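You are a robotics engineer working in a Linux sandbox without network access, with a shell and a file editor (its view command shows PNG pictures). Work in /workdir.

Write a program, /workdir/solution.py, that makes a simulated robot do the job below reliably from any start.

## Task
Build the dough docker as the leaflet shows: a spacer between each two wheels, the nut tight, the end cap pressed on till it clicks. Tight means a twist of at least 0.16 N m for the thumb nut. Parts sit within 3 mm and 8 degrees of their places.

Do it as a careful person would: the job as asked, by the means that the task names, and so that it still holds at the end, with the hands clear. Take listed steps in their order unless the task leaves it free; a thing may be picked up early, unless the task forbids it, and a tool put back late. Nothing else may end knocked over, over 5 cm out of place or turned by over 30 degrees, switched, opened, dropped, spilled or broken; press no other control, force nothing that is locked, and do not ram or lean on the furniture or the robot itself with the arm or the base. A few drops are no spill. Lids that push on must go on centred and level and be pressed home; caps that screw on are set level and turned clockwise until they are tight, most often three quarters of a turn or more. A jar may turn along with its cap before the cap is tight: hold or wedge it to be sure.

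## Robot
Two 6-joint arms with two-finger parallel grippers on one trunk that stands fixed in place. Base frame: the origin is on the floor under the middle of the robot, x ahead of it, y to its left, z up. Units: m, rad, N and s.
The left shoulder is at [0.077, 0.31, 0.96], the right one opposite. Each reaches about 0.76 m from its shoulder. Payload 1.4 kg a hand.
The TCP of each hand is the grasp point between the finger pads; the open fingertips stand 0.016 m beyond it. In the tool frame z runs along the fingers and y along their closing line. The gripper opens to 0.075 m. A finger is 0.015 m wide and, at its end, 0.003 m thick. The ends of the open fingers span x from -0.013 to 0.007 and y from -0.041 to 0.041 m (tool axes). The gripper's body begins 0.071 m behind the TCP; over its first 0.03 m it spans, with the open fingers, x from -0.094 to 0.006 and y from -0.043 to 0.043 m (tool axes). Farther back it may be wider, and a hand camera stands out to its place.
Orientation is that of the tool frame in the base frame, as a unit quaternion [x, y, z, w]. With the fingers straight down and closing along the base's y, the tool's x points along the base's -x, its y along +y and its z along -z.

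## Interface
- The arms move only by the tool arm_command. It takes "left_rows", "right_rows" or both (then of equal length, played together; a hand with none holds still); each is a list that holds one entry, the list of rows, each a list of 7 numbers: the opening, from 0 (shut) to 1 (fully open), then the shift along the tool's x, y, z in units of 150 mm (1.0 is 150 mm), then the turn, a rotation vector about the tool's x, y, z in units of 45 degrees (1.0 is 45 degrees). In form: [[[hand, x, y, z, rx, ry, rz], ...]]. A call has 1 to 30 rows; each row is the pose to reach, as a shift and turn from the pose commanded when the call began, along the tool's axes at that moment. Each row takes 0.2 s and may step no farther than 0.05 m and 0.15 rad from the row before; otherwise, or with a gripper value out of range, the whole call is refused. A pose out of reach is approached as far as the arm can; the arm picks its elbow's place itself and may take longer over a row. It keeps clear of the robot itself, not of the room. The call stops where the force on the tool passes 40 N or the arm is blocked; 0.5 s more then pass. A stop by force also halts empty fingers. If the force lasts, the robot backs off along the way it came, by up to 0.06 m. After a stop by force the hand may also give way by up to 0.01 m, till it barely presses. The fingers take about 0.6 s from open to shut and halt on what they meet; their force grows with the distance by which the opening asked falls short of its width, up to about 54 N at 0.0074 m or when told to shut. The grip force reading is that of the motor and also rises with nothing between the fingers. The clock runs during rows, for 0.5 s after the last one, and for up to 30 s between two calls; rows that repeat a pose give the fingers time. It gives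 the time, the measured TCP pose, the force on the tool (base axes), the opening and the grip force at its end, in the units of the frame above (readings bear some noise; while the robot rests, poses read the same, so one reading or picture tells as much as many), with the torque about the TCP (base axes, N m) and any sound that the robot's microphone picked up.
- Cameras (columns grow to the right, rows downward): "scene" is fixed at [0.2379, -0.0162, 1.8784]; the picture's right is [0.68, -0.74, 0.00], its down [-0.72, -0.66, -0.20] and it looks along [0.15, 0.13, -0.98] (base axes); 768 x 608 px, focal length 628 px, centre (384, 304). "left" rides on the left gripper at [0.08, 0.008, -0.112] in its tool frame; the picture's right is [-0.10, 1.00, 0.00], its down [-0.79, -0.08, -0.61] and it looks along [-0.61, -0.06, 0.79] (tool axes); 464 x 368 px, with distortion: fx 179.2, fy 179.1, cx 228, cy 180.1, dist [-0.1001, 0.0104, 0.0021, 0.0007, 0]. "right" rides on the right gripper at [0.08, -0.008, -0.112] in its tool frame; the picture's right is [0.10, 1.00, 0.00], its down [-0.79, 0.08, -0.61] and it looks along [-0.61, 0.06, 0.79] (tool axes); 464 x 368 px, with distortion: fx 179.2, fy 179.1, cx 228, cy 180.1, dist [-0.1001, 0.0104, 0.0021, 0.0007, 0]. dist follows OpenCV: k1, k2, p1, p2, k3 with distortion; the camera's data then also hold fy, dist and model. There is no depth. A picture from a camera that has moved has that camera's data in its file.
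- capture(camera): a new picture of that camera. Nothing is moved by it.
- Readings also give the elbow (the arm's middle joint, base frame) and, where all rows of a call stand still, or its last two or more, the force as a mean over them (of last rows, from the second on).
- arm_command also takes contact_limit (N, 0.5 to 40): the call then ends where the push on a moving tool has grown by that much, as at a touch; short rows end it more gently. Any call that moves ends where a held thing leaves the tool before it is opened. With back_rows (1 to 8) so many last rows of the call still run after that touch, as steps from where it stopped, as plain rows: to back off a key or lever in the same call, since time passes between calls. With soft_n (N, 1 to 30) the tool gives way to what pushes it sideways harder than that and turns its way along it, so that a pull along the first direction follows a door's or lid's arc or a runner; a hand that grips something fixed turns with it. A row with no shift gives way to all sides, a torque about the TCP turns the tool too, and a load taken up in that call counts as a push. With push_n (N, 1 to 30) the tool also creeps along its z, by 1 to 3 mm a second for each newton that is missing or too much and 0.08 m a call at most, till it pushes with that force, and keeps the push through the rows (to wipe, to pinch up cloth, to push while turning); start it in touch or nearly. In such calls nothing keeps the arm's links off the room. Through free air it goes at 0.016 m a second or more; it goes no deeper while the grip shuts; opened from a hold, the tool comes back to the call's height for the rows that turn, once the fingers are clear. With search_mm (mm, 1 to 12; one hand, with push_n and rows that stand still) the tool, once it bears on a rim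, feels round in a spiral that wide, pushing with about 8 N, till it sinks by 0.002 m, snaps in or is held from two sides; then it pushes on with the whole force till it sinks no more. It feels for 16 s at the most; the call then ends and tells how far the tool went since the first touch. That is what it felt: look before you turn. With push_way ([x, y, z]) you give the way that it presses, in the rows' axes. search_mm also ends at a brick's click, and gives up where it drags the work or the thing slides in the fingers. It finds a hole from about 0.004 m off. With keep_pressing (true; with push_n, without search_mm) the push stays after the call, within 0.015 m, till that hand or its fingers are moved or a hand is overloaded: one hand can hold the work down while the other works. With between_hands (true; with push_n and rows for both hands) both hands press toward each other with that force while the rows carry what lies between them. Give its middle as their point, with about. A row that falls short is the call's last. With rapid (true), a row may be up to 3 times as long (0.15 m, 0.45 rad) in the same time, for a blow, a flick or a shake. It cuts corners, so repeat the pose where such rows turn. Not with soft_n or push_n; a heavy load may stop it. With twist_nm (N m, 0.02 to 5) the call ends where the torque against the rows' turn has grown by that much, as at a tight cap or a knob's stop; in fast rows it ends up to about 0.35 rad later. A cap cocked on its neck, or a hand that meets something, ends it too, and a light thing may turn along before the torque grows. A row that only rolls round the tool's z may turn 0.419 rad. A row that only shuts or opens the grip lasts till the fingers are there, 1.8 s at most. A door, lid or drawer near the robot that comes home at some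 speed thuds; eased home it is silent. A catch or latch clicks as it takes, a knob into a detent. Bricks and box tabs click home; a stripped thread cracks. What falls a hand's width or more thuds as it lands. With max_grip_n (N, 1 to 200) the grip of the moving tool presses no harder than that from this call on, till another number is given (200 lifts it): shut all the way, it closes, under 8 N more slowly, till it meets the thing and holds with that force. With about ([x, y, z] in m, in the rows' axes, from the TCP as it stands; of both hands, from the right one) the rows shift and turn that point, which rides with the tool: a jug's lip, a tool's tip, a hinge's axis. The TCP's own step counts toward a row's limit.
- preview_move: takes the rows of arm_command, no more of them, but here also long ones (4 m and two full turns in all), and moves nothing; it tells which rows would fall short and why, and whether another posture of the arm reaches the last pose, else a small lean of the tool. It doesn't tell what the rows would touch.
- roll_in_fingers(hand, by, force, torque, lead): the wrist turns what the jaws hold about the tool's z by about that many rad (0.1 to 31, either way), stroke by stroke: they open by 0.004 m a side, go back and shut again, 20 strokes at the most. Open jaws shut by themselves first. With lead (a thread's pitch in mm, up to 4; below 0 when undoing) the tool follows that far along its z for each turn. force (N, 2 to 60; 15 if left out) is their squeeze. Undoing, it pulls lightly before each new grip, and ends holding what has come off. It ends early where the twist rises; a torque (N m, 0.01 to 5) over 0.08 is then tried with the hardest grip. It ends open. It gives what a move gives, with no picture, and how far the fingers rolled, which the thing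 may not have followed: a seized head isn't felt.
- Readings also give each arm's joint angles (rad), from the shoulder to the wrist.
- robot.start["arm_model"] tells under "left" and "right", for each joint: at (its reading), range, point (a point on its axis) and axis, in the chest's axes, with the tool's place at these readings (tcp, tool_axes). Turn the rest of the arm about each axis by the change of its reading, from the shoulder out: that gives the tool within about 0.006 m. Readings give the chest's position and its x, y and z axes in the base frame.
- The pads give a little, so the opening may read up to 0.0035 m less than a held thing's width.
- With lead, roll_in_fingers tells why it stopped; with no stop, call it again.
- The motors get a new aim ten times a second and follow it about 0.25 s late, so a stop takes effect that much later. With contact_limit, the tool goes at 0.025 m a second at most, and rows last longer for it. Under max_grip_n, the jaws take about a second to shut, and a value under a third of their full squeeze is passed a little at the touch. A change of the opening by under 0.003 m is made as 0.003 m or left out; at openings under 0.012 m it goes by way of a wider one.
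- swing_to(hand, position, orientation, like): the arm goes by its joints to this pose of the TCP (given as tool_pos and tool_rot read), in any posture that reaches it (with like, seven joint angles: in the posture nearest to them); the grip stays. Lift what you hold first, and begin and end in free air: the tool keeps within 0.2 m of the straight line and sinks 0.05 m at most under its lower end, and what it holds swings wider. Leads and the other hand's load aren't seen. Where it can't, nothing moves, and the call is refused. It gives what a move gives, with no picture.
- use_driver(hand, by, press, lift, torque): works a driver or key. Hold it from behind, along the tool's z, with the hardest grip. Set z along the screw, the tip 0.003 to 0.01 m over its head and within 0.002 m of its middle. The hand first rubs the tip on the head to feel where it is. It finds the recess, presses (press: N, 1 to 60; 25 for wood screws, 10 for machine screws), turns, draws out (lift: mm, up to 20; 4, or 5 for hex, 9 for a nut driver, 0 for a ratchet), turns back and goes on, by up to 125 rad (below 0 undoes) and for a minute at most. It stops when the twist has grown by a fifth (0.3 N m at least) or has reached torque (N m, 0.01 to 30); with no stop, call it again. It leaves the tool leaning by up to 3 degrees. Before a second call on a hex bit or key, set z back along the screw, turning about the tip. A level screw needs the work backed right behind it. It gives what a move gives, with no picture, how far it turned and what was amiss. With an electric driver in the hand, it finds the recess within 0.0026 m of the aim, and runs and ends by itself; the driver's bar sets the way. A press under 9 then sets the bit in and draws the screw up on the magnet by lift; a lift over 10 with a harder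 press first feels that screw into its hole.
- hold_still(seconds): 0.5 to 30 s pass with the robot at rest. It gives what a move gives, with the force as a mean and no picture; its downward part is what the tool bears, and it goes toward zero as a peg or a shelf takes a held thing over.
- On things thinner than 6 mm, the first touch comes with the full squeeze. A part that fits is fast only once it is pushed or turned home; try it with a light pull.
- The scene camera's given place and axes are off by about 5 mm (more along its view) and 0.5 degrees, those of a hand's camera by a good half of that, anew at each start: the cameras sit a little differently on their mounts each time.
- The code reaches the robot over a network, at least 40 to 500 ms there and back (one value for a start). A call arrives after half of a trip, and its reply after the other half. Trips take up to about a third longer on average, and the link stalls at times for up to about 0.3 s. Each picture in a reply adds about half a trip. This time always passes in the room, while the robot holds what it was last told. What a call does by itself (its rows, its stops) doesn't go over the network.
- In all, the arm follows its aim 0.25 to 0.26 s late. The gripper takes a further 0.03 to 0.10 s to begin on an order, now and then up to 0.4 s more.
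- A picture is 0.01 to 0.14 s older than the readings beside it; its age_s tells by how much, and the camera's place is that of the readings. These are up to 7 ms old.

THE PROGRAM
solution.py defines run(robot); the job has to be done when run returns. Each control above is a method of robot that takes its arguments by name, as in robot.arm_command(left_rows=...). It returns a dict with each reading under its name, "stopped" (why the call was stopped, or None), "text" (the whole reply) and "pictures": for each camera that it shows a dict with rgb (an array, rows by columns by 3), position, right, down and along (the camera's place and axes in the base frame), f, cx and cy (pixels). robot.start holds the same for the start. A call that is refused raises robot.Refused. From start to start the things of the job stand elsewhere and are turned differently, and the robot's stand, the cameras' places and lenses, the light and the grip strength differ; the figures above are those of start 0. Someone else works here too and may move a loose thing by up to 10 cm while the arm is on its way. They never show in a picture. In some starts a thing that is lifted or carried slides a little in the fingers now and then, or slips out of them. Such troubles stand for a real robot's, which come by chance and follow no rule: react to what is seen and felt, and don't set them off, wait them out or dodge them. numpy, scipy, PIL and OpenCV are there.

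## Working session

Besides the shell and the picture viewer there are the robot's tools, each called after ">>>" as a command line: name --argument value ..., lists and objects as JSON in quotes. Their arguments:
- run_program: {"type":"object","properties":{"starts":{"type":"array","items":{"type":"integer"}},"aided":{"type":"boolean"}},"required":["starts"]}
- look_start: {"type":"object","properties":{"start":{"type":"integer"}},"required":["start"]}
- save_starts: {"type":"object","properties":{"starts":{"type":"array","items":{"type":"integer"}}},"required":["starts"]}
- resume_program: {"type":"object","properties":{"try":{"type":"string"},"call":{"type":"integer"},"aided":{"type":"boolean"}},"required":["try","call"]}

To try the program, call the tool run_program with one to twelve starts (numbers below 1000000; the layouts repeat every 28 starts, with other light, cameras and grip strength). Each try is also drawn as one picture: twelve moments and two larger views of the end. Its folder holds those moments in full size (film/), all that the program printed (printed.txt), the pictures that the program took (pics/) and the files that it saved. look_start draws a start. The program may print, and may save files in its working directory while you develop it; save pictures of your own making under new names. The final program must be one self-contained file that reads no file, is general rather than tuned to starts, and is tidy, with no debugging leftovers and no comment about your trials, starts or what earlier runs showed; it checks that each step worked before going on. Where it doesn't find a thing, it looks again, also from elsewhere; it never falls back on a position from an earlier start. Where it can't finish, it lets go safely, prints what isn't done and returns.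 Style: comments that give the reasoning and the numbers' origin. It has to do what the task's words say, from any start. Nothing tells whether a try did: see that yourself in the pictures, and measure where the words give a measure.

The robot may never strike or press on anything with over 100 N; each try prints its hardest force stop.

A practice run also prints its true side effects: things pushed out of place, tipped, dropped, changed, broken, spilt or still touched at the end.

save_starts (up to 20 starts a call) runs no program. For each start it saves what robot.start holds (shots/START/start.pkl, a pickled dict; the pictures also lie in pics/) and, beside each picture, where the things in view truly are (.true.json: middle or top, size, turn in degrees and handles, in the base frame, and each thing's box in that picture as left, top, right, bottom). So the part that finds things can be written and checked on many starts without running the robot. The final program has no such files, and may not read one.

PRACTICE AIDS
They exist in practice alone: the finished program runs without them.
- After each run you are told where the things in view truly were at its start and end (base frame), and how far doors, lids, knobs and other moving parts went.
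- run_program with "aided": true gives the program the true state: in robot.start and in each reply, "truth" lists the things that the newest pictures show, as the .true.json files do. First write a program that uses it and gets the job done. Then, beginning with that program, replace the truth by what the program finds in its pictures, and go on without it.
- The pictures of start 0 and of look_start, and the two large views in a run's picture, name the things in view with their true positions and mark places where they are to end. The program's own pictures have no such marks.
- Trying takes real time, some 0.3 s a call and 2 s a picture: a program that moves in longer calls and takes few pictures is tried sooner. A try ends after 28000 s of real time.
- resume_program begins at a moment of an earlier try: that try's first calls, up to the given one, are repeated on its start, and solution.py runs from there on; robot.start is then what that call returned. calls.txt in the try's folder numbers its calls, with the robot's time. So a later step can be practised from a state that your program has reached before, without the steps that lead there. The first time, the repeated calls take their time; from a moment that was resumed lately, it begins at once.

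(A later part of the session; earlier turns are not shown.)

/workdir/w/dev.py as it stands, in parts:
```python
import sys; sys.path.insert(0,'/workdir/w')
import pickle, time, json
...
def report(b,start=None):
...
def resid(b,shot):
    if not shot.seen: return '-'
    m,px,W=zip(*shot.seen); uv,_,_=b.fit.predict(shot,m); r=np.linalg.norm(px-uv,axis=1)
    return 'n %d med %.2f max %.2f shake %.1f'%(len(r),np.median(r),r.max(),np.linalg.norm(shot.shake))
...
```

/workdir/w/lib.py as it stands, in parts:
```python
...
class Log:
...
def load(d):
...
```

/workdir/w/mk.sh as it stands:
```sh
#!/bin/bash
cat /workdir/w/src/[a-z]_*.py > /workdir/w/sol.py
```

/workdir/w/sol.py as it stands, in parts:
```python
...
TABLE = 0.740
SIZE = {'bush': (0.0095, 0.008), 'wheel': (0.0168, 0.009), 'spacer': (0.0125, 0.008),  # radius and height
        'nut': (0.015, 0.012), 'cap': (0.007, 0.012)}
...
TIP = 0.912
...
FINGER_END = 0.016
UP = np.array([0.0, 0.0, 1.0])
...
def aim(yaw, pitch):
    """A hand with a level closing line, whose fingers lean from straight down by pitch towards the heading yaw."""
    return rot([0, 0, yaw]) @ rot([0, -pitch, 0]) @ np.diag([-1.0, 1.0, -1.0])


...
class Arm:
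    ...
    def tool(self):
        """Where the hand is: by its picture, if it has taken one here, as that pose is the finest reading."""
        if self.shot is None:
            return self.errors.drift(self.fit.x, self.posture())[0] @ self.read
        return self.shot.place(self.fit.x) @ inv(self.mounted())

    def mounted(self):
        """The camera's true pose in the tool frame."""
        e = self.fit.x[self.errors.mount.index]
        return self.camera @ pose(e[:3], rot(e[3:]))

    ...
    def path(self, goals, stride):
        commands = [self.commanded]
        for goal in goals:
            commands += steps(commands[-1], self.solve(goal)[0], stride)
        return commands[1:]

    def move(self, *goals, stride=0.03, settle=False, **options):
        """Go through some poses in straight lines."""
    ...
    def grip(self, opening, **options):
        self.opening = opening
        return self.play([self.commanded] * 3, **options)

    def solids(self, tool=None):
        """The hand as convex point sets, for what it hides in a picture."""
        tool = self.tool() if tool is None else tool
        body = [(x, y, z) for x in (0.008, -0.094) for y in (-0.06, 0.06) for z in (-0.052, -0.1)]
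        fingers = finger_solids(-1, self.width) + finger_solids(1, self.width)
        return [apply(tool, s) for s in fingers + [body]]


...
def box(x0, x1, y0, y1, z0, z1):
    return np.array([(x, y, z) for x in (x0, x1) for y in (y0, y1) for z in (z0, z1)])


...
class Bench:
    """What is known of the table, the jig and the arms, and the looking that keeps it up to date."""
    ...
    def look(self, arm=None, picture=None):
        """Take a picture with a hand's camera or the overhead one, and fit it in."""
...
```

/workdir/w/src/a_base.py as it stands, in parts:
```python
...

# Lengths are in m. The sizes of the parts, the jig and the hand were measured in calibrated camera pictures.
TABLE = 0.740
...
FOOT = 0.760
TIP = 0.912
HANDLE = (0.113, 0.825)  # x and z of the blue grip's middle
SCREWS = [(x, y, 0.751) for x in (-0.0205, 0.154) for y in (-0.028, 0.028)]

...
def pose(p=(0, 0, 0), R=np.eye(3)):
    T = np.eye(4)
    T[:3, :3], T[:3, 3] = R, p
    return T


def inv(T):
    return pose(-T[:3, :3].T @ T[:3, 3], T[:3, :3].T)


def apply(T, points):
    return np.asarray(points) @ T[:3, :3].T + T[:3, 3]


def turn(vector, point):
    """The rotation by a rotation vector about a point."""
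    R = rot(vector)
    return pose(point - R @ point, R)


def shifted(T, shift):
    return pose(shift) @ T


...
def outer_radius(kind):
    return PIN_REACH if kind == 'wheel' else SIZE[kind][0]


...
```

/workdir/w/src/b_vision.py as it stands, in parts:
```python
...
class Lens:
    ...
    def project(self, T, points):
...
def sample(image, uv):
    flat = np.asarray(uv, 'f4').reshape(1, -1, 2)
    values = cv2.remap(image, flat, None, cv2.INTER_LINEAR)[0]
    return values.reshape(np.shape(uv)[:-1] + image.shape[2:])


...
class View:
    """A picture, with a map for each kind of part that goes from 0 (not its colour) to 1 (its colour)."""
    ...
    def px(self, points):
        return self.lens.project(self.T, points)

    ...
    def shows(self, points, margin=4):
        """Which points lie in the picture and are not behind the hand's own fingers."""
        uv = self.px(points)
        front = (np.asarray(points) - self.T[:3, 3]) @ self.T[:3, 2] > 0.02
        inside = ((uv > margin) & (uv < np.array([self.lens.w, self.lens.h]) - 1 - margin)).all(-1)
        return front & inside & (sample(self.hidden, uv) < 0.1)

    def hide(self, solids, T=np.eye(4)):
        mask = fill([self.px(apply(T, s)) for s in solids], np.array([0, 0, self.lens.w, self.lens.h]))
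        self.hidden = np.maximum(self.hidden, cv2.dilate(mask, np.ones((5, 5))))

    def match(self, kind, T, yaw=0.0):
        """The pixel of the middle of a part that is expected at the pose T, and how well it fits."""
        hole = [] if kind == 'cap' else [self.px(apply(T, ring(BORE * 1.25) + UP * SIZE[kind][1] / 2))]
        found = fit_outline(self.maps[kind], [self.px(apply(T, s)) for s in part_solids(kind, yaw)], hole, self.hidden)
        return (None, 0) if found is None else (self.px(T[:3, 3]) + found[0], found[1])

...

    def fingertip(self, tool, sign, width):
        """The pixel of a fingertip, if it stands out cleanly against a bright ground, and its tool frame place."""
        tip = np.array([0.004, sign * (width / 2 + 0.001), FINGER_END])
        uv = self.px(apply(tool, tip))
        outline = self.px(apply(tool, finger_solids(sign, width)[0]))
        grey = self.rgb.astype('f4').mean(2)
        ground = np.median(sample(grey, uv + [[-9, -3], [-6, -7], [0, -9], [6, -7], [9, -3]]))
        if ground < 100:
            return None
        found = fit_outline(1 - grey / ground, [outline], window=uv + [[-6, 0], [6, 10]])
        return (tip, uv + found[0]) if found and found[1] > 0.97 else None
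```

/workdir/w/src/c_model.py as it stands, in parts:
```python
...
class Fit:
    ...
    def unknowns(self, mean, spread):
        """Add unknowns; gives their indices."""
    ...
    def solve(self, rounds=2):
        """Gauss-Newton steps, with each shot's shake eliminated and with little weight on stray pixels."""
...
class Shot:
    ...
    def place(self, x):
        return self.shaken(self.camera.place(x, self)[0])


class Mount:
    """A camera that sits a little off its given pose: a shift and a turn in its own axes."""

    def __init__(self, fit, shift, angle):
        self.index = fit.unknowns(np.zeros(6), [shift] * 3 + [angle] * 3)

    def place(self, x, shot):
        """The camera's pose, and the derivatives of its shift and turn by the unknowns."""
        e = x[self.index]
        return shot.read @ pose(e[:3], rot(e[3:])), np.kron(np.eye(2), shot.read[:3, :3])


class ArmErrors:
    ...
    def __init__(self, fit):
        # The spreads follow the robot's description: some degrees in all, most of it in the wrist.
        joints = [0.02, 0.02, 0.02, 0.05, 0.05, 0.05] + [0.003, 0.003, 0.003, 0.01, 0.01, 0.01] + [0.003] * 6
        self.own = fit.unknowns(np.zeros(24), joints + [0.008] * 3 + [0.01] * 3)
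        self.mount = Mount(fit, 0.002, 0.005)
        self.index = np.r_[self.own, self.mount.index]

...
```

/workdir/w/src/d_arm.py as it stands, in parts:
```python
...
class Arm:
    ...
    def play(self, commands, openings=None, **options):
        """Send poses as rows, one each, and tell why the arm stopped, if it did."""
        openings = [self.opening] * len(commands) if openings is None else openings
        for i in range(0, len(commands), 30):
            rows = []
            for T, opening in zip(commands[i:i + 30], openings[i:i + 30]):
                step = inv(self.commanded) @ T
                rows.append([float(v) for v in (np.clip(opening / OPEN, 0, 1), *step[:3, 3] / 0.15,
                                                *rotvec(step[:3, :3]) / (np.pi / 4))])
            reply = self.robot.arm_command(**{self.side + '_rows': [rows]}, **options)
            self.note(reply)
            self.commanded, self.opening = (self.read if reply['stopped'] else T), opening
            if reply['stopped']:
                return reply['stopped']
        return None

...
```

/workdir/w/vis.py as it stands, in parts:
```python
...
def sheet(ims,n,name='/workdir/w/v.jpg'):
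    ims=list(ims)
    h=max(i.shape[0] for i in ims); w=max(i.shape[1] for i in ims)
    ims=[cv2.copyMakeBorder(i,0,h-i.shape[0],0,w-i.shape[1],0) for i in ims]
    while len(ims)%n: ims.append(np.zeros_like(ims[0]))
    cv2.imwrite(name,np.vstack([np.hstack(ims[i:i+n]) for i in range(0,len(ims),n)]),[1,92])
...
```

```bash
cd /workdir/w; mkdir -p ck; cat >> dev.py <<'E'
import os
class Rob(Log):
    def __init__(s,robot,n=0): Log.__init__(s,robot); s.n=n
    def __getattr__(s,n):
        g=Log.__getattr__(s,n)
        def f(**kw):
            s.n+=1; r=g(**kw)
            return r
        return f
def startno(): return int(os.getcwd().split('start')[-1].split('_')[0])
def save(b,tag,extra=None):
    r=b.robot; b.robot=None
    for a in b.arms.values(): a.robot=None
    pickle.dump((b,r.n,extra),open('/workdir/w/ck/%s_%s.pkl'%(os.path.basename(os.getcwd()),tag),'wb'))
    b.robot=r
    for a in b.arms.values(): a.robot=r
    print('CK',tag,'call',r.n)
def restore(robot,name):
    b,n,extra=pickle.load(open('/workdir/w/ck/%s.pkl'%name,'rb')); r=Rob(robot,n); b.robot=r
    for a in b.arms.values(): a.robot=r
    return b,extra
def heading(a,p): d=p[:2]-a.base; return np.arctan2(d[1],d[0])
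E
cat > ../solution.py <<'E'
import sys; sys.path.insert(0,'/workdir/w')
from dev import *
def run(robot):
    robot=Rob(robot); b=Bench(robot)
    b.look(None,robot.start['pictures']['scene'])
    tip=apply(b.jig,UP*TIP); rad=np.radians
    for side in ('left','right'):
        a=b.arms[side]; h=heading(a,tip); u=np.array([np.cos(h),np.sin(h),0]); sg=1 if side=='left' else -1
        home=pose([0.27,sg*0.45,1.02],aim(sg*0.3,0))
        for back,dz,pit,yaw,turnout in ((0.2,0.09,10,0,0),(0.12,0.05,10,30,25),(0.1,0.05,25,-30,25),(0.02,0.05,35,-30,0),(0.02,0.04,35,30,0),(0.05,0.03,22,0,0)):
            p=apply(turn(UP*sg*rad(turnout),np.r_[a.base,0]),tip-u*back+UP*dz)
            T=pose(p,aim(heading(a,p)+rad(yaw),rad(pit)))
            print(side,p,a.solve(T)[2])
            if a.solve(T)[2]<0: continue
            a.move(T,stride=0.045); b.look(a); print(resid(b,a.shot))
        if side=='left': a.move(home,stride=0.045)
    report(b,startno()); save(b,'survey')
    tip=apply(b.jig,UP*TIP)
    for yaw,fw,dz in ((0,0,0.025),(-30,0,0.025),(30,0,0.025),(0,0.03,0.04),(0,0.06,0.04),(0,0.08,0.035)):
        T=pose(tip+UP*dz+u*fw,aim(h+rad(yaw),rad(40)))
        if a.solve(T)[2]<0: print('no'); continue
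        a.move(T,settle=True); b.look(a); print(resid(b,a.shot),(a.tool()-T)[:3,3]*1000)
    report(b,startno()); save(b,'close')
E
```

```text
(no output)
```

>>> run_program --starts '[0]'

```text
start 0: the program ran to its end; ended at 53 s after 33 calls; force stops 0; side effects: none; picture: runs/007_start0/film.png
truly, at the start (base frame, m): brass bush middle [0.339, -0.032, 0.744], turned -137.0 degrees; pin wheel middle [0.634, 0.134, 0.744], turned -91.0 degrees; blue spacer middle [0.531, -0.176, 0.744], turned -79.0 degrees; pin wheel middle [0.55, 0.184, 0.744], turned -46.0 degrees; blue spacer middle [0.462, -0.049, 0.744], turned 0.0 degrees; pin wheel middle [0.55, 0.094, 0.744], turned -24.0 degrees; blue spacer middle [0.51, -0.095, 0.744], turned -166.0 degrees; pin wheel middle [0.507, 0.28, 0.744], turned -24.0 degrees; blue spacer middle [0.414, -0.036, 0.744], turned 158.0 degrees; pin wheel middle [0.465, 0.119, 0.744], turned 20.0 degrees; blue spacer middle [0.419, -0.237, 0.744], turned 42.0 degrees; pin wheel middle [0.388, 0.205, 0.744], turned 67.0 degrees; blue spacer middle [0.469, -0.217, 0.744], turned 69.0 degrees; pin wheel middle [0.358, 0.078, 0.744], turned 65.0 degrees; brass bush middle [0.477, 0.021, 0.744], turned -34.0 degrees; thumb nut middle [0.7, -0.095, 0.746], turned 125.0 degrees
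truly, at the end (base frame, m): brass bush middle [0.339, -0.032, 0.744], turned -137.0 degrees; pin wheel middle [0.634, 0.134, 0.744], turned -91.0 degrees; blue spacer middle [0.531, -0.176, 0.744], turned -79.0 degrees; pin wheel middle [0.55, 0.184, 0.744], turned -46.0 degrees; blue spacer middle [0.462, -0.049, 0.744], turned 0.0 degrees; pin wheel middle [0.55, 0.094, 0.744], turned -24.0 degrees; blue spacer middle [0.51, -0.095, 0.744], turned -166.0 degrees; pin wheel middle [0.507, 0.28, 0.744], turned -24.0 degrees; blue spacer middle [0.414, -0.036, 0.744], turned 158.0 degrees; pin wheel middle [0.465, 0.119, 0.744], turned 20.0 degrees; blue spacer middle [0.419, -0.237, 0.744], turned 42.0 degrees; pin wheel middle [0.388, 0.205, 0.744], turned 67.0 degrees; blue spacer middle [0.469, -0.217, 0.744], turned 69.0 degrees; pin wheel middle [0.358, 0.078, 0.744], turned 65.0 degrees; brass bush middle [0.477, 0.021, 0.744], turned -34.0 degrees; thumb nut middle [0.7, -0.095, 0.746], turned 125.0 degrees
[0.51 0.24 0.96] 0.5027706196556545
n 14 med 0.12 max 0.45 shake 0.2
left [0.51 0.01 0.96] 0.5716539739966684
n 7 med 0.06 max 0.13 shake 0.6
left [0.51 0.01 0.95] 0.6194576150164445
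n 10 med 0.08 max 0.55 shake 0.5
left [0.49 0.03 0.94] 0.4105390048509805
n 12 med 0.09 max 0.13 shake 0.5
right [ 0.36 -0.11  1.  ] 0.229344538960927
n 13 med 0.08 max 0.28 shake 0.0
right [ 0.49 -0.24  0.96] 0.1424928338496365
n 14 med 0.09 max 0.43 shake 0.1
right [ 0.51 -0.24  0.96] 0.5069906551197256
n 5 med 0.07 max 0.17 shake 0.1
right [ 0.51 -0.01  0.96] 0.5677644379952133
n 10 med 0.06 max 0.25 shake 0.4
right [ 0.51 -0.01  0.95] 0.6177924872185718
n 10 med 0.13 max 3.40 shake 0.4
right [ 0.49 -0.03  0.94] 0.42042463301327904
n 16 med 0.08 max 0.24 shake 1.1
left off [-0.48  0.07 -0.35 -1.38 -0.8   1.25] sag [ 0.    0.05  0.03  0.14  0.43 -0.  ] dir [-0.11  0.02  0.01 -0.02 -0.15 -0.04] bt [-2.52  2.49  0.77] br [ 0.38 -0.75  0.12] mt [-1.58 -1.9   4.9 ] mr [-0.18 -0.09 -0.01]
right off [ 0.04 -0.05  0.03 -1.7   0.01  0.48] sag [ 0.    0.04  0.03  0.18  0.43 -0.  ] dir [-0.06 -0.04 -0.05 -0.02  0.01 -0.06] bt [-0.22  0.73  0.19] br [-0.4  -0.48  0.01] mt [ 3.54 -1.13  1.36] mr [0.08 0.12 0.12]
parts {'bush': 2, 'wheel': 7, 'spacer': 6, 'nut': 1, 'cap': 1} unknowns 138
jig [526.06   2.11] 0.2708851566102669 [array([-20.13, -28.28, 751.42]), array([-19.51,  27.97, 750.91]), array([153.2 , -29.33, 751.  ]), array([153.58,  29.44, 751.  ])]
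truth-est mean [-6.4  -2.63 -0.22] sd [0.65 0.65 0.25]
CK survey call 25
n 9 med 0.04 max 0.13 shake 0.5 [-0.19  0.45 -0.8 ]
n 7 med 0.09 max 0.23 shake 0.8 [ 0.04 -0.32 -0.77]
n 10 med 0.21 max 4.08 shake 1.1 [-0.38  0.46 -1.4 ]
n 7 med 0.04 max 0.48 shake 0.4 [ 0.11 -0.47 -2.71]
no
no
left off [-0.48  0.02 -0.34 -1.39 -0.8   1.24] sag [ 0.    0.05  0.03  0.19  0.41 -0.  ] dir [-0.12  0.02  0.01 -0.01 -0.15 -0.04] bt [-2.35  2.33  0.18] br [ 0.37 -0.76  0.12] mt [-1.59 -1.92  4.93] mr [-0.19 -0.08 -0.01]
right off [ 0.05 -0.07 -0.42 -1.24  0.01  0.44] sag [ 0.    0.04  0.04  0.22  0.55 -0.  ] dir [-0.06 -0.03 -0.04 -0.02  0.01 -0.06] bt [-0.18  1.38 -2.74] br [-0.4  -0.57  0.01] mt [ 3.43 -0.97  1.68] mr [0.04 0.11 0.15]
parts {'bush': 2, 'wheel': 7, 'spacer': 6, 'nut': 1, 'cap': 1} unknowns 138
jig [525.73   2.25] 0.292148061167726 [array([-20.06, -28.15, 751.43]), array([-19.4 ,  27.99, 750.87]), array([153.01, -29.25, 751.  ]), array([153.42,  29.44, 751.  ])]
truth-est mean [-6.18 -2.83 -0.22] sd [0.65 0.51 0.25]
CK close call 33
```

```bash
cd /workdir/w; cat > t15.py <<'E'
from dev import *
b,n,_=pickle.load(open('ck/007_start0_close.pkl','rb')); L=load('../runs/007_start0')
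pics=[p for n,kw,r in L[1:] for p in r['pictures'].values()]; shots=[s for s in b.fit.shots if s.posture is not None]
tip=apply(b.jig,UP*TIP); ims=[]
for p,s in list(zip(pics,shots))[3:]:
    T=s.place(b.fit.x); d=tip-T[:3,3]; e=np.cross(d,UP); e/=np.linalg.norm(e)
    X,Z=np.meshgrid(np.arange(-0.015,0.015,0.0001),np.arange(0.012,-0.045,-0.0001))
    uv=s.lens.project(T,tip+X[...,None]*e+Z[...,None]*UP).astype('f4')
    im=cv2.remap(p['rgb'],uv[...,0],uv[...,1],cv2.INTER_CUBIC)[...,::-1].copy()
    for z in range(20,570,50): cv2.circle(im,(150,z),1,(0,0,255),-1); cv2.line(im,(0,z),(10,z),(0,0,255))
    cv2.circle(im,(150,120),3,(0,0,255),-1)
    cv2.putText(im,'%.0f el %.0f'%(np.linalg.norm(d)*1000,np.degrees(np.arcsin(-d[2]/np.linalg.norm(d)))),(20,15),0,0.5,(0,255,255))
    ims.append(im)
sheet(ims[:2]+ims[-10:],6)
E
python3 t15.py
```

```text
(no output)
```

View /workdir/w/v.jpg

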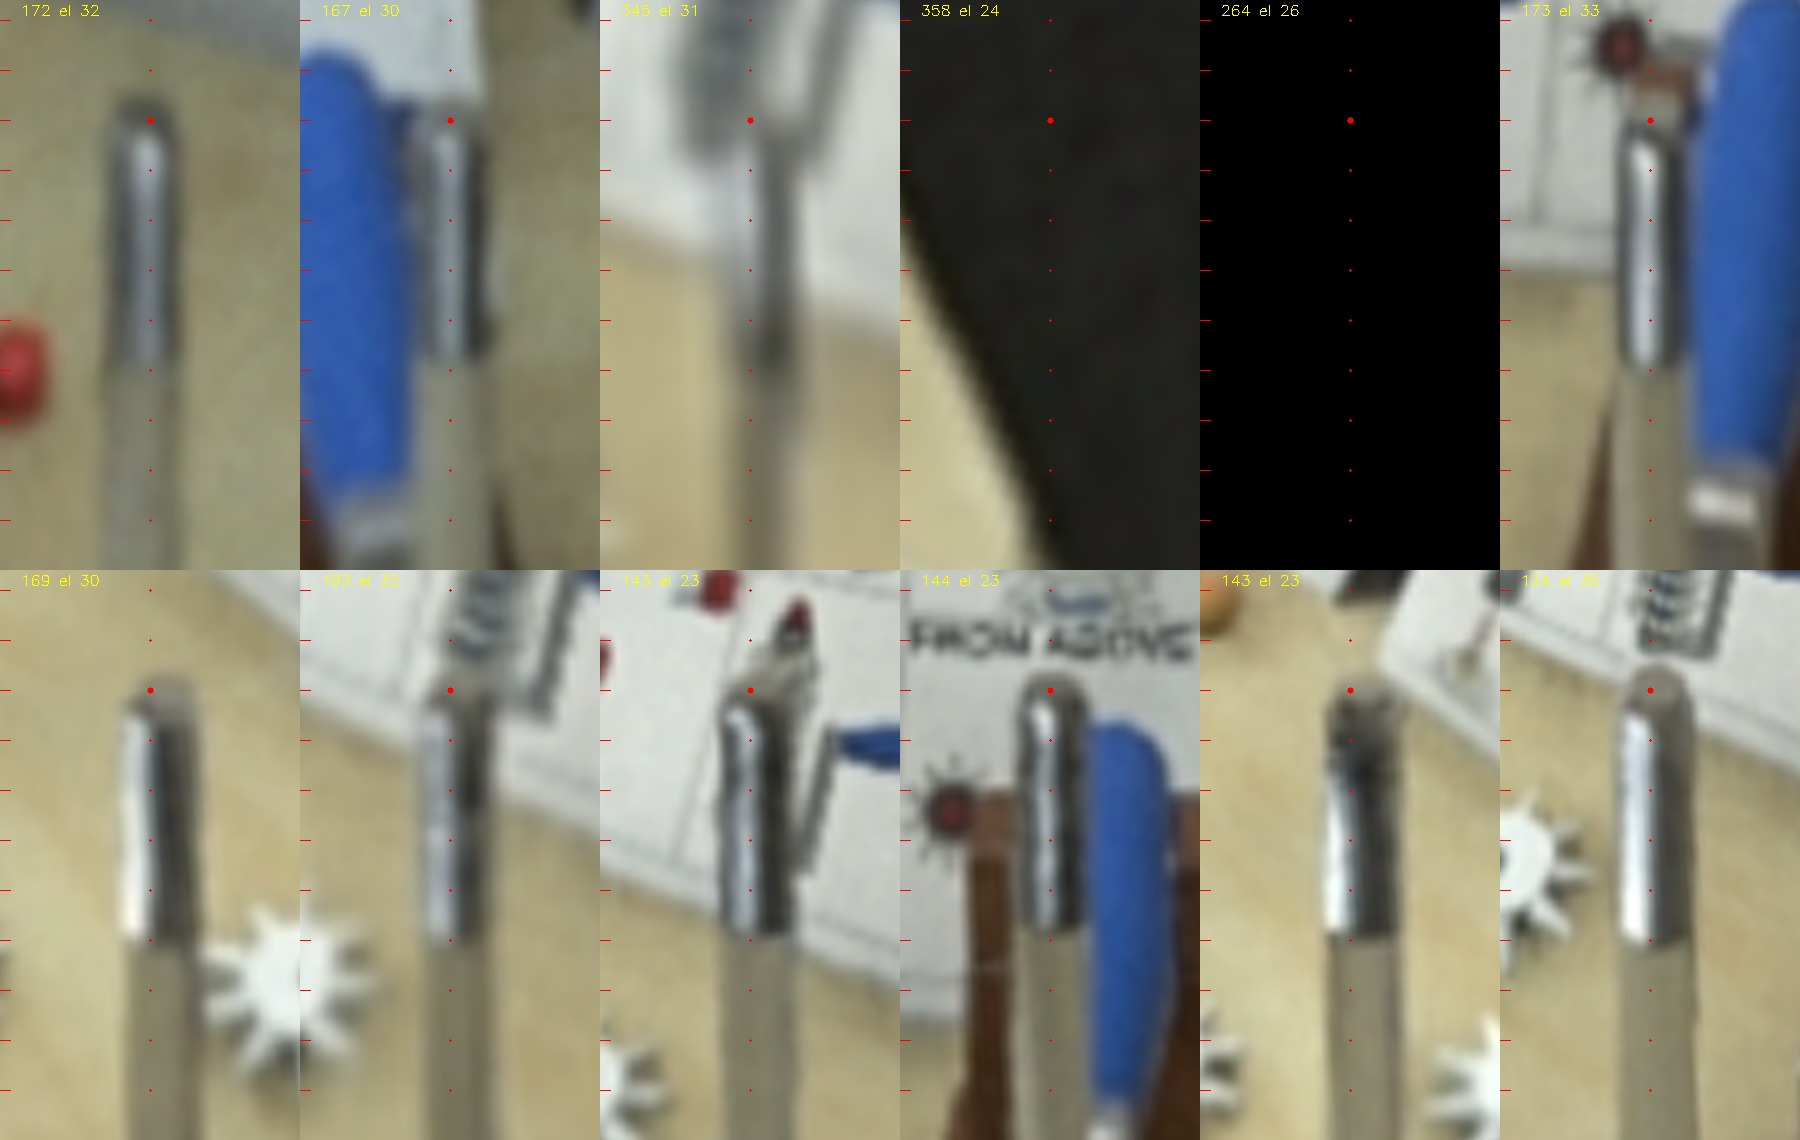

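```bash
cd /workdir/w; python3 - <<'E'
s=open('src/b_vision.py').read()
s=s.replace('''    def fingertip(self''','''    def rod(self, place, half, reach):
        """The pixel of the axle's middle line near a place, and the picture's direction across it; or None.

        The colours along a length of it are averaged, then matched with a bar between two unlike grounds.
        """
        across = np.cross(place - self.T[:3, 3], UP)
        across /= np.linalg.norm(across)
        pixel = np.linalg.norm(place - self.T[:3, 3]) / self.lens.K[0, 0]
        s = np.arange(-1, 1, 0.01) * (AXLE_RADIUS + reach + 3 * pixel)
        points = place + s[:, None, None] * across + np.linspace(-half, half, 12)[:, None] * UP
        if not self.shows(points).all():
            return None
        profile = sample(self.rgb.astype('f4'), self.px(points)).mean(1)
        best = None
        for offset in np.arange(-reach, reach, 0.00005):
            use = abs(s - offset) < AXLE_RADIUS + 2.5 * pixel
            left, right = (0.5 + 0.5 * np.tanh((sign * (s[use] - offset) - AXLE_RADIUS) / pixel) for sign in (-1, 1))
            A = np.c_[left, 1 - left - right, right]
            colours = np.linalg.lstsq(A, profile[use], rcond=None)[0]
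            contrast = np.linalg.norm(np.diff(colours, axis=0), axis=1).min()
            misfit = np.sqrt(((A @ colours - profile[use]) ** 2).sum(1).mean()) / (contrast + 1e-6)
            if contrast > 20 and misfit < 0.25 and (best is None or misfit < best[0]):
                best = misfit, offset
        if best is None or abs(best[1]) > 0.9 * reach:
            return None
        uv, above = self.px(place + best[1] * across + np.outer([0, 0.001], UP))
        self.misfit = best[0]
        return uv, np.array([[0, 1], [-1, 0]]) @ (above - uv) / np.linalg.norm(above - uv)

    def fingertip(self''')
open('src/b_vision.py','w').write(s)
s=open('src/a_base.py').read()
s=s.replace("TIP = 0.912\n","TIP = 0.912\nAXLE_RADIUS = 0.004\n").replace("SCREWS = [(x, y, 0.751) for x in (-0.0205, 0.154) for y in (-0.028, 0.028)]","SCREWS = [(x, y, 0.751) for x in (-0.0205, 0.153) for y in (-0.0285, 0.0285)]")
open('src/a_base.py','w').write(s)
s=open('src/c_model.py').read()
s=s.replace('''    def __init__(self, fit, shift, angle):
        self.index = fit.unknowns(np.zeros(6), [shift] * 3 + [angle] * 3)''','''    def __init__(self, fit, shift, angle):
        self.index = fit.unknowns(np.zeros(6), [shift, shift, 2 * shift] + [angle] * 3)''').replace("Mount(fit, 0.002, 0.005)","Mount(fit, 0.0025, 0.004)")
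open('src/c_model.py','w').write(s)
E
./mk.sh; cat > t16.py <<'E'
from dev import *
b,n,_=pickle.load(open('ck/007_start0_close.pkl','rb')); L=load('../runs/007_start0')
pics=[p for n,kw,r in L[1:] for p in r['pictures'].values()]; shots=[s for s in b.fit.shots if s.posture is not None]
Z=(0.785,0.81,0.83,0.855,0.877); R={z:[] for z in Z}
for p,s in list(zip(pics,shots)):
    v=View(p,s.place(b.fit.x)); a=[a for a in b.arms.values() if a.errors is s.camera][0]; a.width=0.075
    v.hide(a.solids(v.T@inv(a.mounted()))); o=[]
    for z in Z:
        P=apply(b.jig,UP*z); r=v.rod(P,0.009,0.003)
        if r is None: o.append('     -      '); continue
        e=np.cross(P-v.T[:3,3],UP); e/=np.linalg.norm(e)
        off=(r[0]-v.px(P))@r[1]/((v.px(P+e*0.001)-v.px(P))@r[1]); o.append('%5.2f (%.2f)'%(off,v.misfit)); R[z].append([*e[:2],off])
    print(a.side[0],e[:2],*o)
for z in Z:
    r=np.array(R[z]); c=np.linalg.lstsq(r[:,:2],r[:,2],rcond=None)[0]; print(z,c,(r[:,:2]@c-r[:,2]).std())
E
python3 t16.py
```

```text
l [-0.55 -0.83] -0.65 (0.11) -1.00 (0.06)      -        0.40 (0.05) -1.05 (0.22)
l [-0.85 -0.53]      -       -0.85 (0.10) -0.60 (0.09) -0.90 (0.16)      -      
l [-0.95 -0.32]  0.05 (0.04) -0.40 (0.03) -0.15 (0.03) -0.05 (0.05)  0.25 (0.13)
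l [-0.87 -0.49] -0.05 (0.09)  0.15 (0.19) -0.85 (0.18) -0.75 (0.18) -0.70 (0.21)
l [-0.17 -0.99]      -       -0.60 (0.12) -0.45 (0.11) -0.35 (0.11) -0.55 (0.16)
l [-0.56 -0.83]      -        0.05 (0.20) -0.40 (0.06)      -        0.25 (0.25)
r [ 0.55 -0.83]      -        0.70 (0.06)  0.70 (0.15)  1.10 (0.05)  1.20 (0.09)
r [ 0.94 -0.33]  1.50 (0.22)  1.15 (0.12)      -            -            -      
r [ 0.86 -0.52] -1.32 (0.22)      -            -            -            -      
r [ 0.17 -0.99]      -            -       -0.00 (0.25)      -            -      
r [ 0.88 -0.47]      -        1.55 (0.15)      -        1.65 (0.07)  1.85 (0.10)
r [ 0.59 -0.81]      -            -            -        1.30 (0.10)  1.10 (0.10)
r [ 0.57 -0.82]      -            -        1.10 (0.17)  1.20 (0.09)  1.00 (0.05)
r [ 0.08 -1.  ]      -       -0.05 (0.18) -0.40 (0.11) -0.20 (0.13) -0.10 (0.16)
r [ 0.9  -0.43]      -        1.75 (0.23)  1.85 (0.18)  1.65 (0.07)  1.55 (0.08)
r [ 0.58 -0.81]      -            -            -            -        1.00 (0.11)
0.785 [0.12 0.49] 0.878082851100747
0.81 [ 1.06 -0.22] 0.5121425916268041
0.83 [ 1.04 -0.1 ] 0.45305849850072727
0.855 [ 1.14 -0.49] 0.47767141278510894
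0.877 [ 1.16 -0.35] 0.5521622104958883
```

```bash
cd /workdir/w; cat >> dev.py <<'E'
rad=np.radians
def grasp_pose(place,yaw,pitch,gap=0.001):
    R=aim(yaw,pitch); u=np.array([np.cos(yaw),np.sin(yaw),0])
    corner=np.r_[place[:2],TABLE+gap]-u*0.0015*(1/np.tan(pitch)-np.tan(pitch))
    return pose(corner-R@[0.004,0,FINGER_END],R)
def st(a,lab,T=None):
    print(lab,'w %.1f'%(a.width*1000),'F',a.force,'M',a.torque,'g',a.reply[a.side+'_finger_force'],'' if T is None else (a.tool()-T)[:3,3]*1000,a.reply['stopped'] or '',[l for l in a.reply['text'].split('\n') if not l.startswith(('left','right','chest','t:'))])
def crops(run,idx,box=(150,90,310,220),S=3,n=4):
    L=load('/workdir/runs/'+run); pics=[p for n_,kw,r in L[1:] for p in r['pictures'].values()]
    sheet([cv2.resize(pics[i]['rgb'][box[1]:box[3],box[0]:box[2],::-1],None,fx=S,fy=S,interpolation=cv2.INTER_CUBIC) for i in (idx if idx else range(len(pics)))],n)
E
cat > ../solution.py <<'E'
import sys; sys.path.insert(0,'/workdir/w')
from dev import *
def run(robot):
    b,_=restore(robot,'007_start0_close')
    tip=apply(b.jig,UP*TIP)+[0.0011,-0.00035,0]
    for side,kind,near in (('right','bush',[0.34,-0.03]),('left','wheel',[0.39,0.2])):
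        a=b.arms[side]; sg=1 if side=='left' else -1
        part=min((p for p in b.parts if p.kind==kind),key=lambda p:np.linalg.norm(p.place[:2]-near))
        pit=rad(30); yaw=heading(a,part.place)
        def fix(yaw):
            if kind!='wheel': return yaw
            y0=part.yaw+np.pi/10-np.pi/2
            return y0+np.round((yaw-y0)/(np.pi/5))*np.pi/5
        G=grasp_pose(part.place,fix(yaw),pit)
        a.opening=2*outer_radius(kind)+0.012
        a.move(shifted(a.tool(),UP*0.03),shifted(G,UP*0.2),shifted(G,UP*0.03)); b.look(a); st(a,'pre'); print(resid(b,a.shot))
        G=grasp_pose(part.place,fix(yaw),pit)
        a.move(shifted(G,UP*0.008),settle=True); b.look(a); st(a,'pre2',shifted(G,UP*0.008)); print(resid(b,a.shot))
        G=grasp_pose(part.place,fix(yaw),pit)
        a.move(G,stride=0.004); b.look(a); st(a,'down',G); print(resid(b,a.shot))
        held=inv(a.tool())@pose(part.place); held[1,3]=0; print('held',held[:3,3]*1000)
        a.grip(0,max_grip_n=25); st(a,'shut',G); b.parts.remove(part); v=b.look(a); st(a,'shut',G)
        def see(v):
            v.hidden[:]=0; v.hide(a.solids()); P=a.tool()@held; uv,sc=v.match(kind,P,part.yaw); print('  held px',None if uv is None else uv-v.px(P[:3,3]),sc)
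        see(v)
        a.move(shifted(G,UP*0.04)); see(b.look(a)); st(a,'up')
        def at(dz):
            R=aim(heading(a,tip),pit); return pose(tip+UP*(dz+SIZE[kind][1]/2)-R@held[:3,3],R)
        a.move(shifted(G,UP*0.2),at(0.03),at(0.005),settle=True); see(b.look(a)); st(a,'hover',at(0.005))
        save(b,'hover_'+kind,(held,part))
        for dz in (0.0,-0.004,-0.008,-0.02,-0.04,-0.06):
            a.move(at(dz),stride=0.004); see(b.look(a)); st(a,'ins %g'%dz,at(dz))
            if (a.tool()-at(dz))[2,3]>0.006: break
        else:
            a.grip(2*outer_radius(kind)+0.012); st(a,'open'); b.stacked.append(kind); b.look(a)
        a.move(at(0.04)); b.look(a)
        a.move(pose([0.27,sg*0.45,1.02],aim(sg*0.3,0)))
    save(b,'two')
E
```

```text
(no output)
```

>>> resume_program --try "007_start0" --call 33

```text
start 0: the program ran to its end; ended at 114 s after 50 calls; force stops 0; side effects: docker bush2 is still touched; picture: runs/008_start0/film.png
truly, at the start (base frame, m): brass bush middle [0.339, -0.032, 0.744], turned -137.0 degrees; pin wheel middle [0.634, 0.134, 0.744], turned -91.0 degrees; blue spacer middle [0.531, -0.176, 0.744], turned -79.0 degrees; pin wheel middle [0.55, 0.184, 0.744], turned -46.0 degrees; blue spacer middle [0.462, -0.049, 0.744], turned 0.0 degrees; pin wheel middle [0.55, 0.094, 0.744], turned -24.0 degrees; blue spacer middle [0.51, -0.095, 0.744], turned -166.0 degrees; pin wheel middle [0.507, 0.28, 0.744], turned -24.0 degrees; blue spacer middle [0.414, -0.036, 0.744], turned 158.0 degrees; pin wheel middle [0.465, 0.119, 0.744], turned 20.0 degrees; blue spacer middle [0.419, -0.237, 0.744], turned 42.0 degrees; pin wheel middle [0.388, 0.205, 0.744], turned 67.0 degrees; blue spacer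 middle [0.469, -0.217, 0.744], turned 69.0 degrees; pin wheel middle [0.358, 0.078, 0.744], turned 65.0 degrees; brass bush middle [0.477, 0.021, 0.744], turned -34.0 degrees; thumb nut middle [0.7, -0.095, 0.746], turned 125.0 degrees
truly, at the end (base frame, m): brass bush middle [0.264, -0.45, 1.003], turned 162.0 degrees; pin wheel middle [0.634, 0.134, 0.744], turned -91.0 degrees; blue spacer middle [0.531, -0.176, 0.744], turned -79.0 degrees; pin wheel middle [0.55, 0.184, 0.744], turned -46.0 degrees; blue spacer middle [0.462, -0.049, 0.744], turned 0.0 degrees; pin wheel middle [0.55, 0.094, 0.744], turned -24.0 degrees; blue spacer middle [0.51, -0.095, 0.744], turned -166.0 degrees; pin wheel middle [0.507, 0.28, 0.744], turned -24.0 degrees; blue spacer middle [0.414, -0.036, 0.744], turned 158.0 degrees; pin wheel middle [0.465, 0.119, 0.744], turned 20.0 degrees; blue spacer middle [0.419, -0.237, 0.744], turned 42.0 degrees; pin wheel middle [0.388, 0.205, 0.744], turned 67.0 degrees; blue spacer middle [0.469, -0.217, 0.744], turned 69.0 degrees; pin wheel middle [0.358, 0.078, 0.744], turned 65.0 degrees; brass bush middle [0.477, 0.021, 0.744], turned -34.0 degrees; thumb nut middle [0.7, -0.095, 0.746], turned 125.0 degrees
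0.1   0.74]  []
n 5 med 0.17 max 0.38 shake 0.9
down w 31.5 F [-0.9 -0.2  1.3] M [-0.02  0.03  0.02] g 0.1 [0.86 0.28 1.95]  []
n 4 med 0.20 max 0.28 shake 0.9
held [ 2.83  0.   15.6 ]
shut w 17.9 F [-4.4 -2.6  1.3] M [ 0.06 -0.09 -0.01] g 21.3 [0.65 0.46 1.87]  []
shut w 17.9 F [-4.4 -2.6  1.3] M [ 0.06 -0.09 -0.01] g 21.3 [1.48 0.57 1.86]  []
  held px [ 1.02 -0.3 ] 0.9667148698068727
  held px [ 0.96 -0.28] 0.940023756112931
up w 17.9 F [-0.1 -1.3 -2.6] M [ 0.04 -0.03  0.06] g 21.4   []
  held px [ 0.48 -0.43] 0.8810416421610023
hover w 17.9 F [ 2.1  1.8 -0.3] M [ 0.04 -0.05 -0.01] g 21.6 [-0.86  0.4  -0.86]  []
CK hover_bush call 45
  held px [ 0.48 -0.57] 0.8793773254317023
ins 0 w 17.9 F [3.5 2.1 1.8] M [-0.01  0.02  0.02] g 21.5 [-0.21  0.69  0.6 ]  []
  held px [ 0.48 -0.43] 0.8802296404433513
ins -0.004 w 17.9 F [9.3 6.9 3.9] M [-0.02  0.06 -0.04] g 21.1 [0.92 1.64 4.62]  []
  held px [ 0.51 -0.16] 0.8236610529548584
ins -0.008 w 17.9 F [4.8 1.9 3.8] M [-0.09  0.03  0.  ] g 21.6 [3.12 3.01 8.13]  []
pre w 69.9 F [-1.7 -1.1 -2.2] M [-0.02  0.   -0.03] g 0.1   []
n 7 med 0.15 max 0.26 shake 0.4
pre2 w 69.9 F [-0.1 -0.6 -0.1] M [0.02 0.02 0.01] g 0.1 [-127.12  239.03  241.41]  []
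n 7 med 0.10 max 0.45 shake 1.5
down w 69.9 F [ 2.3 -0.2  0.6] M [ 0.    0.01 -0.01] g 0.0 [-130.18  238.09  243.04]  []
n 7 med 0.06 max 0.17 shake 0.7
held [-62.27   0.   256.2 ]
shut w 0.0 F [ 0.5 -0.5  0.9] M [0.04 0.   0.01] g 30.9 [-129.81  237.95  243.08]  []
shut w 0.0 F [ 0.5 -0.5  0.9] M [0.04 0.   0.01] g 30.9 [-130.34  238.36  242.93]  []
  held px None 0
  held px None 0
up w 0.0 F [-3.8 -1.8 -3.3] M [ 0.   -0.05 -0.03] g 30.9   []
  held px None 0
hover w 0.0 F [-3.  -1.7 -2.1] M [ 0.   -0.06  0.  ] g 31.6 [-101.97  353.36  -85.1 ]  []
CK hover_wheel call 66
  held px None 0
ins 0 w 0.0 F [1.8 1.6 1. ] M [0.03 0.02 0.  ] g 31.1 [-103.42  352.5   -84.81]  []
  held px None 0
ins -0.004 w 0.0 F [1.5 1.  0.8] M [-0.04 -0.01 -0.02] g 31.1 [-105.23  350.97  -83.88]  []
  held px None 0
ins -0.008 w 0.0 F [2.2 1.1 1.3] M [-0.01  0.03 -0.01] g 31.7 [-107.17  350.42  -83.01]  []
  held px None 0
ins -0.02 w 0.0 F [2.4 0.9 1.3] M [0.01 0.   0.01] g 31.0 [-112.26  348.44  -81.25]  []
  held px None 0
ins -0.04 w 0.0 F [2.4 1.6 1.3] M [0.02 0.01 0.01] g 31.2 [-121.85  345.53  -78.95]  []
  held px None 0
ins -0.06 w 0.0 F [2.3 0.5 0.9] M [-0.01  0.03  0.03] g 31.4 [-132.17  342.86  -75.89]  []
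open w 69.9 F [ 0.2  0.4 -0.7] M [-0.01  0.    0.05] g 0.0   []
CK two call 83
```

```bash
cd /workdir/w; head -8 ../runs/008_start0/printed.txt; tail -52 ../runs/008_start0/calls.txt | cut -c1-200 | head -36; python3 -c "
from dev import *
crops('008_start0',range(10))
for n,kw,r in load('../runs/008_start0')[22:28]: print(n,r['text'][:600])"
```

```text
pre w 31.5 F [ 0.8 -0.1  1.7] M [-0.07  0.07 -0.01] g 0.0   []
n 7 med 0.15 max 0.64 shake 1.3
pre2 w 31.5 F [-0.3 -0.9  0.6] M [-0.01  0.01  0.03] g 0.0 [ 0.47 -0.1   0.74]  []
n 5 med 0.17 max 0.38 shake 0.9
down w 31.5 F [-0.9 -0.2  1.3] M [-0.02  0.03  0.02] g 0.1 [0.86 0.28 1.95]  []
n 4 med 0.20 max 0.28 shake 0.9
held [ 2.83  0.   15.6 ]
shut w 17.9 F [-4.4 -2.6  1.3] M [ 0.06 -0.09 -0.01] g 21.3 [0.65 0.46 1.87]  []
32 52.3 s arm_command
33 52.5 s capture
34 56.4 s arm_command
35 56.6 s capture
36 59.7 s arm_command
37 59.9 s capture
38 61.4 s arm_command
39 61.6 s capture
40 63.7 s arm_command
41 64.1 s capture
42 65.6 s arm_command
43 65.8 s capture
44 71.6 s arm_command
45 72.0 s capture
46 73.3 s arm_command
47 73.5 s capture
48 74.9 s arm_command
49 75.1 s capture
50 76.5 s arm_command
51 76.7 s capture
52 78.0 s arm_command
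53 78.3 s capture
54 82.8 s arm_command
55 84.3 s arm_command
56 84.5 s capture
57 87.7 s arm_command
58 87.9 s capture
59 89.6 s arm_command
60 89.8 s capture
61 94.4 s arm_command
62 94.6 s capture
63 96.1 s arm_command
64 96.3 s capture
65 97.6 s arm_command
66 97.8 s capture
67 99.2 s arm_command
arm_command t: 84.3
left_tool_pos: [0.2683, 0.4447, 1.0242]
left_tool_rot: [-0.132, 0.991, 0.001, -0.019]
left_force: [-1.7, -1.1, -2.2]
left_wrist_torque: [-0.02, 0.0, -0.03]
left_grip_width: 0.0699
left_finger_force: 0.1
left_joint angles: [-0.548, 0.131, 0.0, 1.515, 1.527, 1.588, -0.283]
left_elbow: [0.1071, 0.3279, 1.222]
left hand out of reach, approached as far as the arm can: row 1 (row 1: joint 4 at its end (1 is at the shoulder); short by 0.008 m and 0.0 rad)
right_tool_pos: [0.2674, -0.4474, 1.019]
right_tool_rot: [0.148, 0.989, 0.008, -0.013]
right_force: [-1.2, 0.7, -1.7]
right_wrist_torque: [
capture taken
arm_command t: 87.7
left_tool_pos: [0.2585, 0.4412, 1.0047]
left_tool_rot: [-0.132, 0.991, 0.001, -0.02]
left_force: [-0.1, -0.6, -0.1]
left_wrist_torque: [0.02, 0.02, 0.01]
left_grip_width: 0.0699
left_finger_force: 0.1
left_joint angles: [-0.555, 0.086, 0.0, 1.646, 1.447, 1.588, -0.29]
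left_elbow: [0.0959, 0.3221, 1.2231]
right_tool_pos: [0.2675, -0.4475, 1.019]
right_tool_rot: [0.148, 0.989, 0.008, -0.013]
right_force: [-1.3, 0.9, -1.5]
right_wrist_torque: [0.01, -0.02, -0.04]
right_grip_width: 0.0179
right_finger_force: 21.5
right_joint angles: [-0.574, 0.131, 0.0, 1.536, 1.504, 1.567, -0.278]
right_e
capture taken
arm_command t: 89.6
left_tool_pos: [0.2552, 0.4409, 0.9984]
left_tool_rot: [-0.133, 0.991, 0.0, -0.02]
left_force: [2.3, -0.2, 0.6]
left_wrist_torque: [0.0, 0.01, -0.01]
left_grip_width: 0.0699
left_finger_force: 0.0
left_joint angles: [-0.56, 0.073, 0.0, 1.684, 1.421, 1.588, -0.295]
left_elbow: [0.0929, 0.3211, 1.223]
right_tool_pos: [0.2675, -0.4475, 1.0191]
right_tool_rot: [0.148, 0.989, 0.008, -0.013]
right_force: [-1.0, 1.4, -1.0]
right_wrist_torque: [-0.03, -0.04, -0.04]
right_grip_width: 0.0179
right_finger_force: 21.8
right_joint angles: [-0.574, 0.131, 0.0, 1.536, 1.504, 1.567, -0.278]
right_elbo
capture taken
```

View /workdir/w/v.jpg

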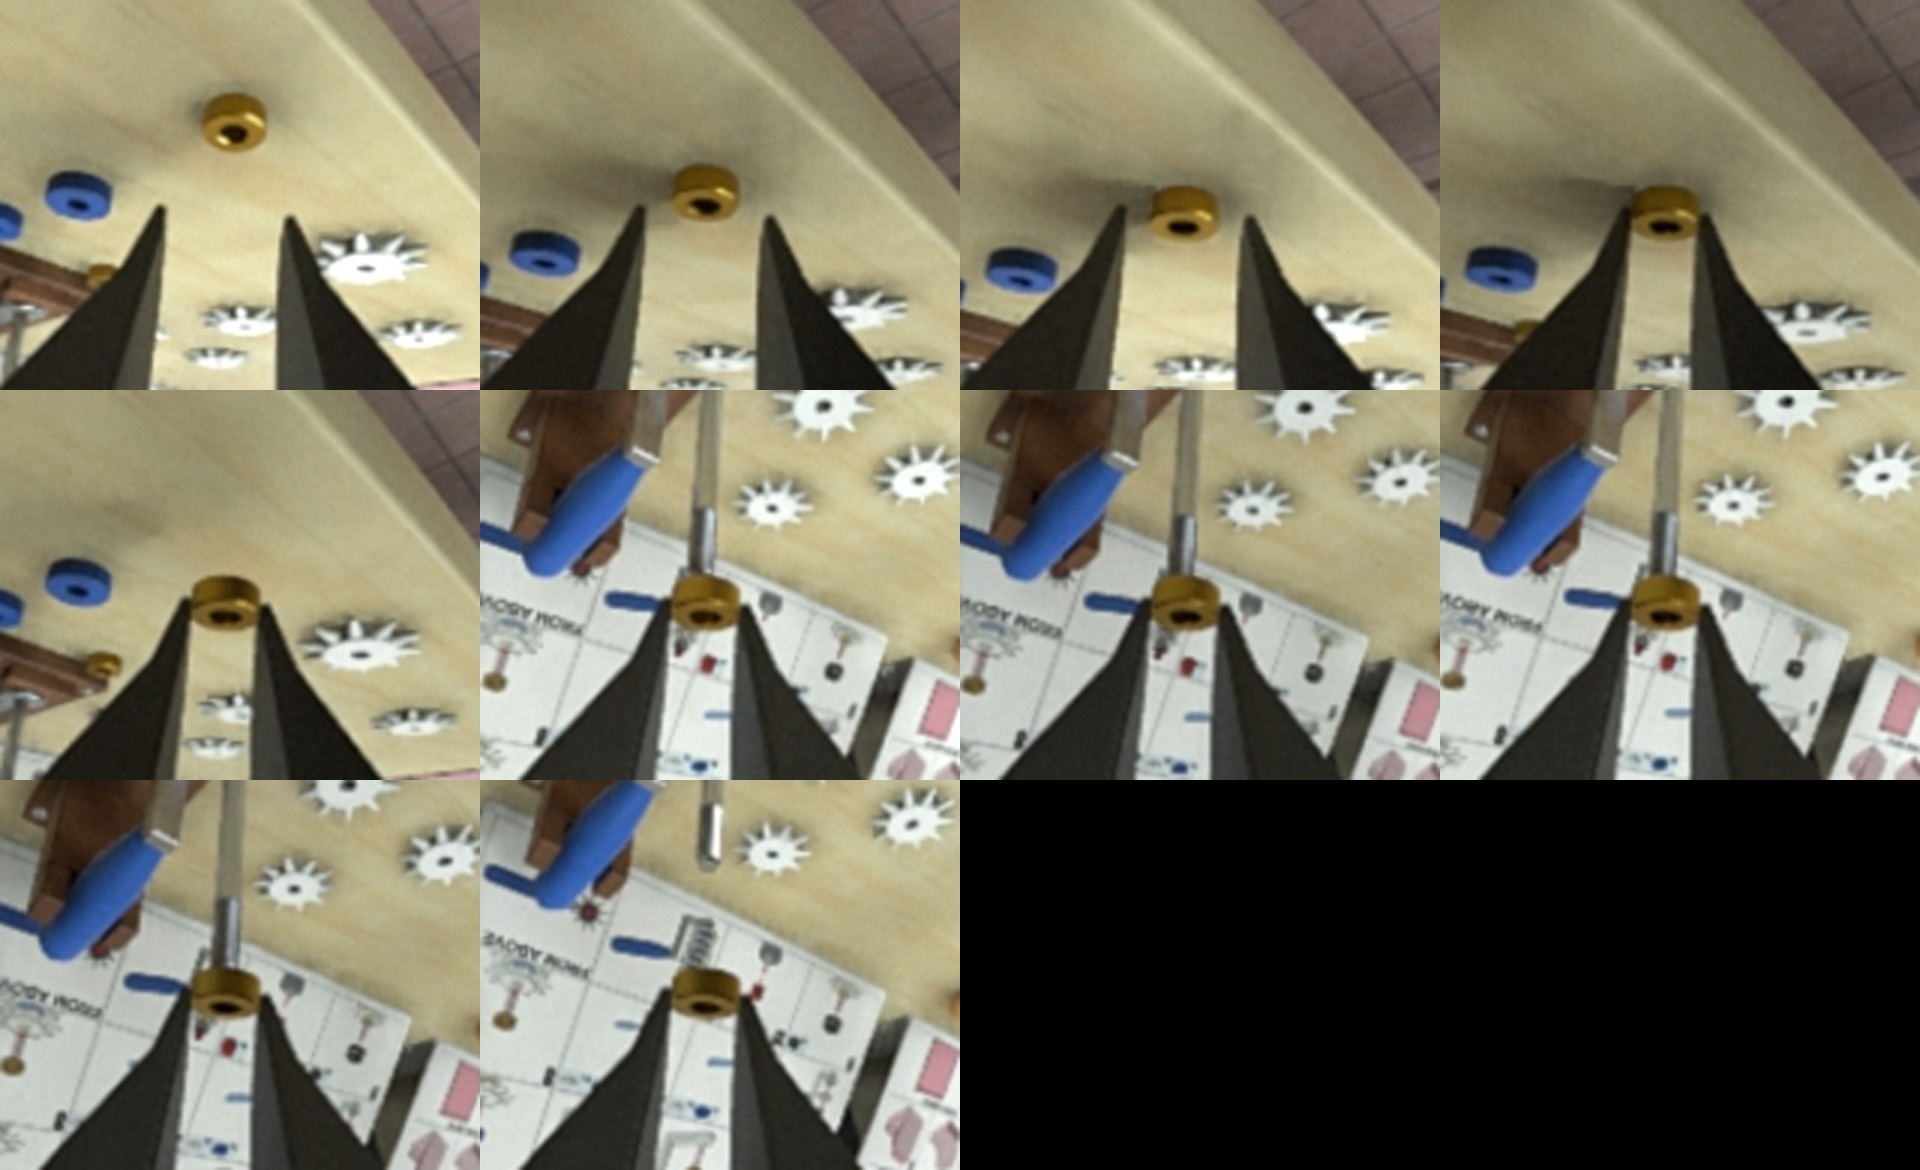

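```bash
cd /workdir/w; python3 - <<'E'
s=open('src/d_arm.py').read()
s=s.replace('''            self.commanded, self.opening = (self.read if reply['stopped'] else T), opening
            if reply['stopped']:
                return reply['stopped']''','''            stopped = reply['stopped'] or ('out of reach' if 'out of reach' in reply['text'] else None)
            self.commanded, self.opening = (self.read if stopped or 'push_n' in options else T), opening
            if stopped:
                return stopped''')
open('src/d_arm.py','w').write(s)
E
./mk.sh
cat > ../solution.py <<'E'
import sys; sys.path.insert(0,'/workdir/w')
from dev import *
def run(robot):
    b,(held,part)=restore(robot,'008_start0_hover_bush'); a=b.arms['right']; kind='bush'; pit=rad(30)
    tip=apply(b.jig,UP*TIP)+[0.0011,-0.00035,0]
    def see(lab):
        st(a,lab); v=b.look(a); v.hidden[:]=0; v.hide(a.solids()); P=a.tool()@held; uv,sc=v.match(kind,P,part.yaw); print('  held px',None if uv is None else uv-v.px(P[:3,3]),round(sc,2),'part-tip',(P[:3,3]-tip-UP*0.004)*1000,'t',a.reply['t'])
    def at(dz,d=(0,0,0)):
        R=aim(heading(a,tip),pit); return pose(tip+d+UP*(dz+SIZE[kind][1]/2)-R@held[:3,3],R)
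    see('hover')
    for d in ((0,0,0),(0.0015,0,0),(0,-0.002,0)):
        a.move(at(0.005,d),settle=True); see('hover')
        a.play([a.commanded]*2,push_n=3,search_mm=3,push_way=list(a.tool()[:3,:3].T@-UP)); see('search')
        T=a.tool(); a.move(shifted(T,UP*(at(0.008)[2,3]-T[2,3])),stride=0.01); see('up')
E
```

```text
(no output)
```

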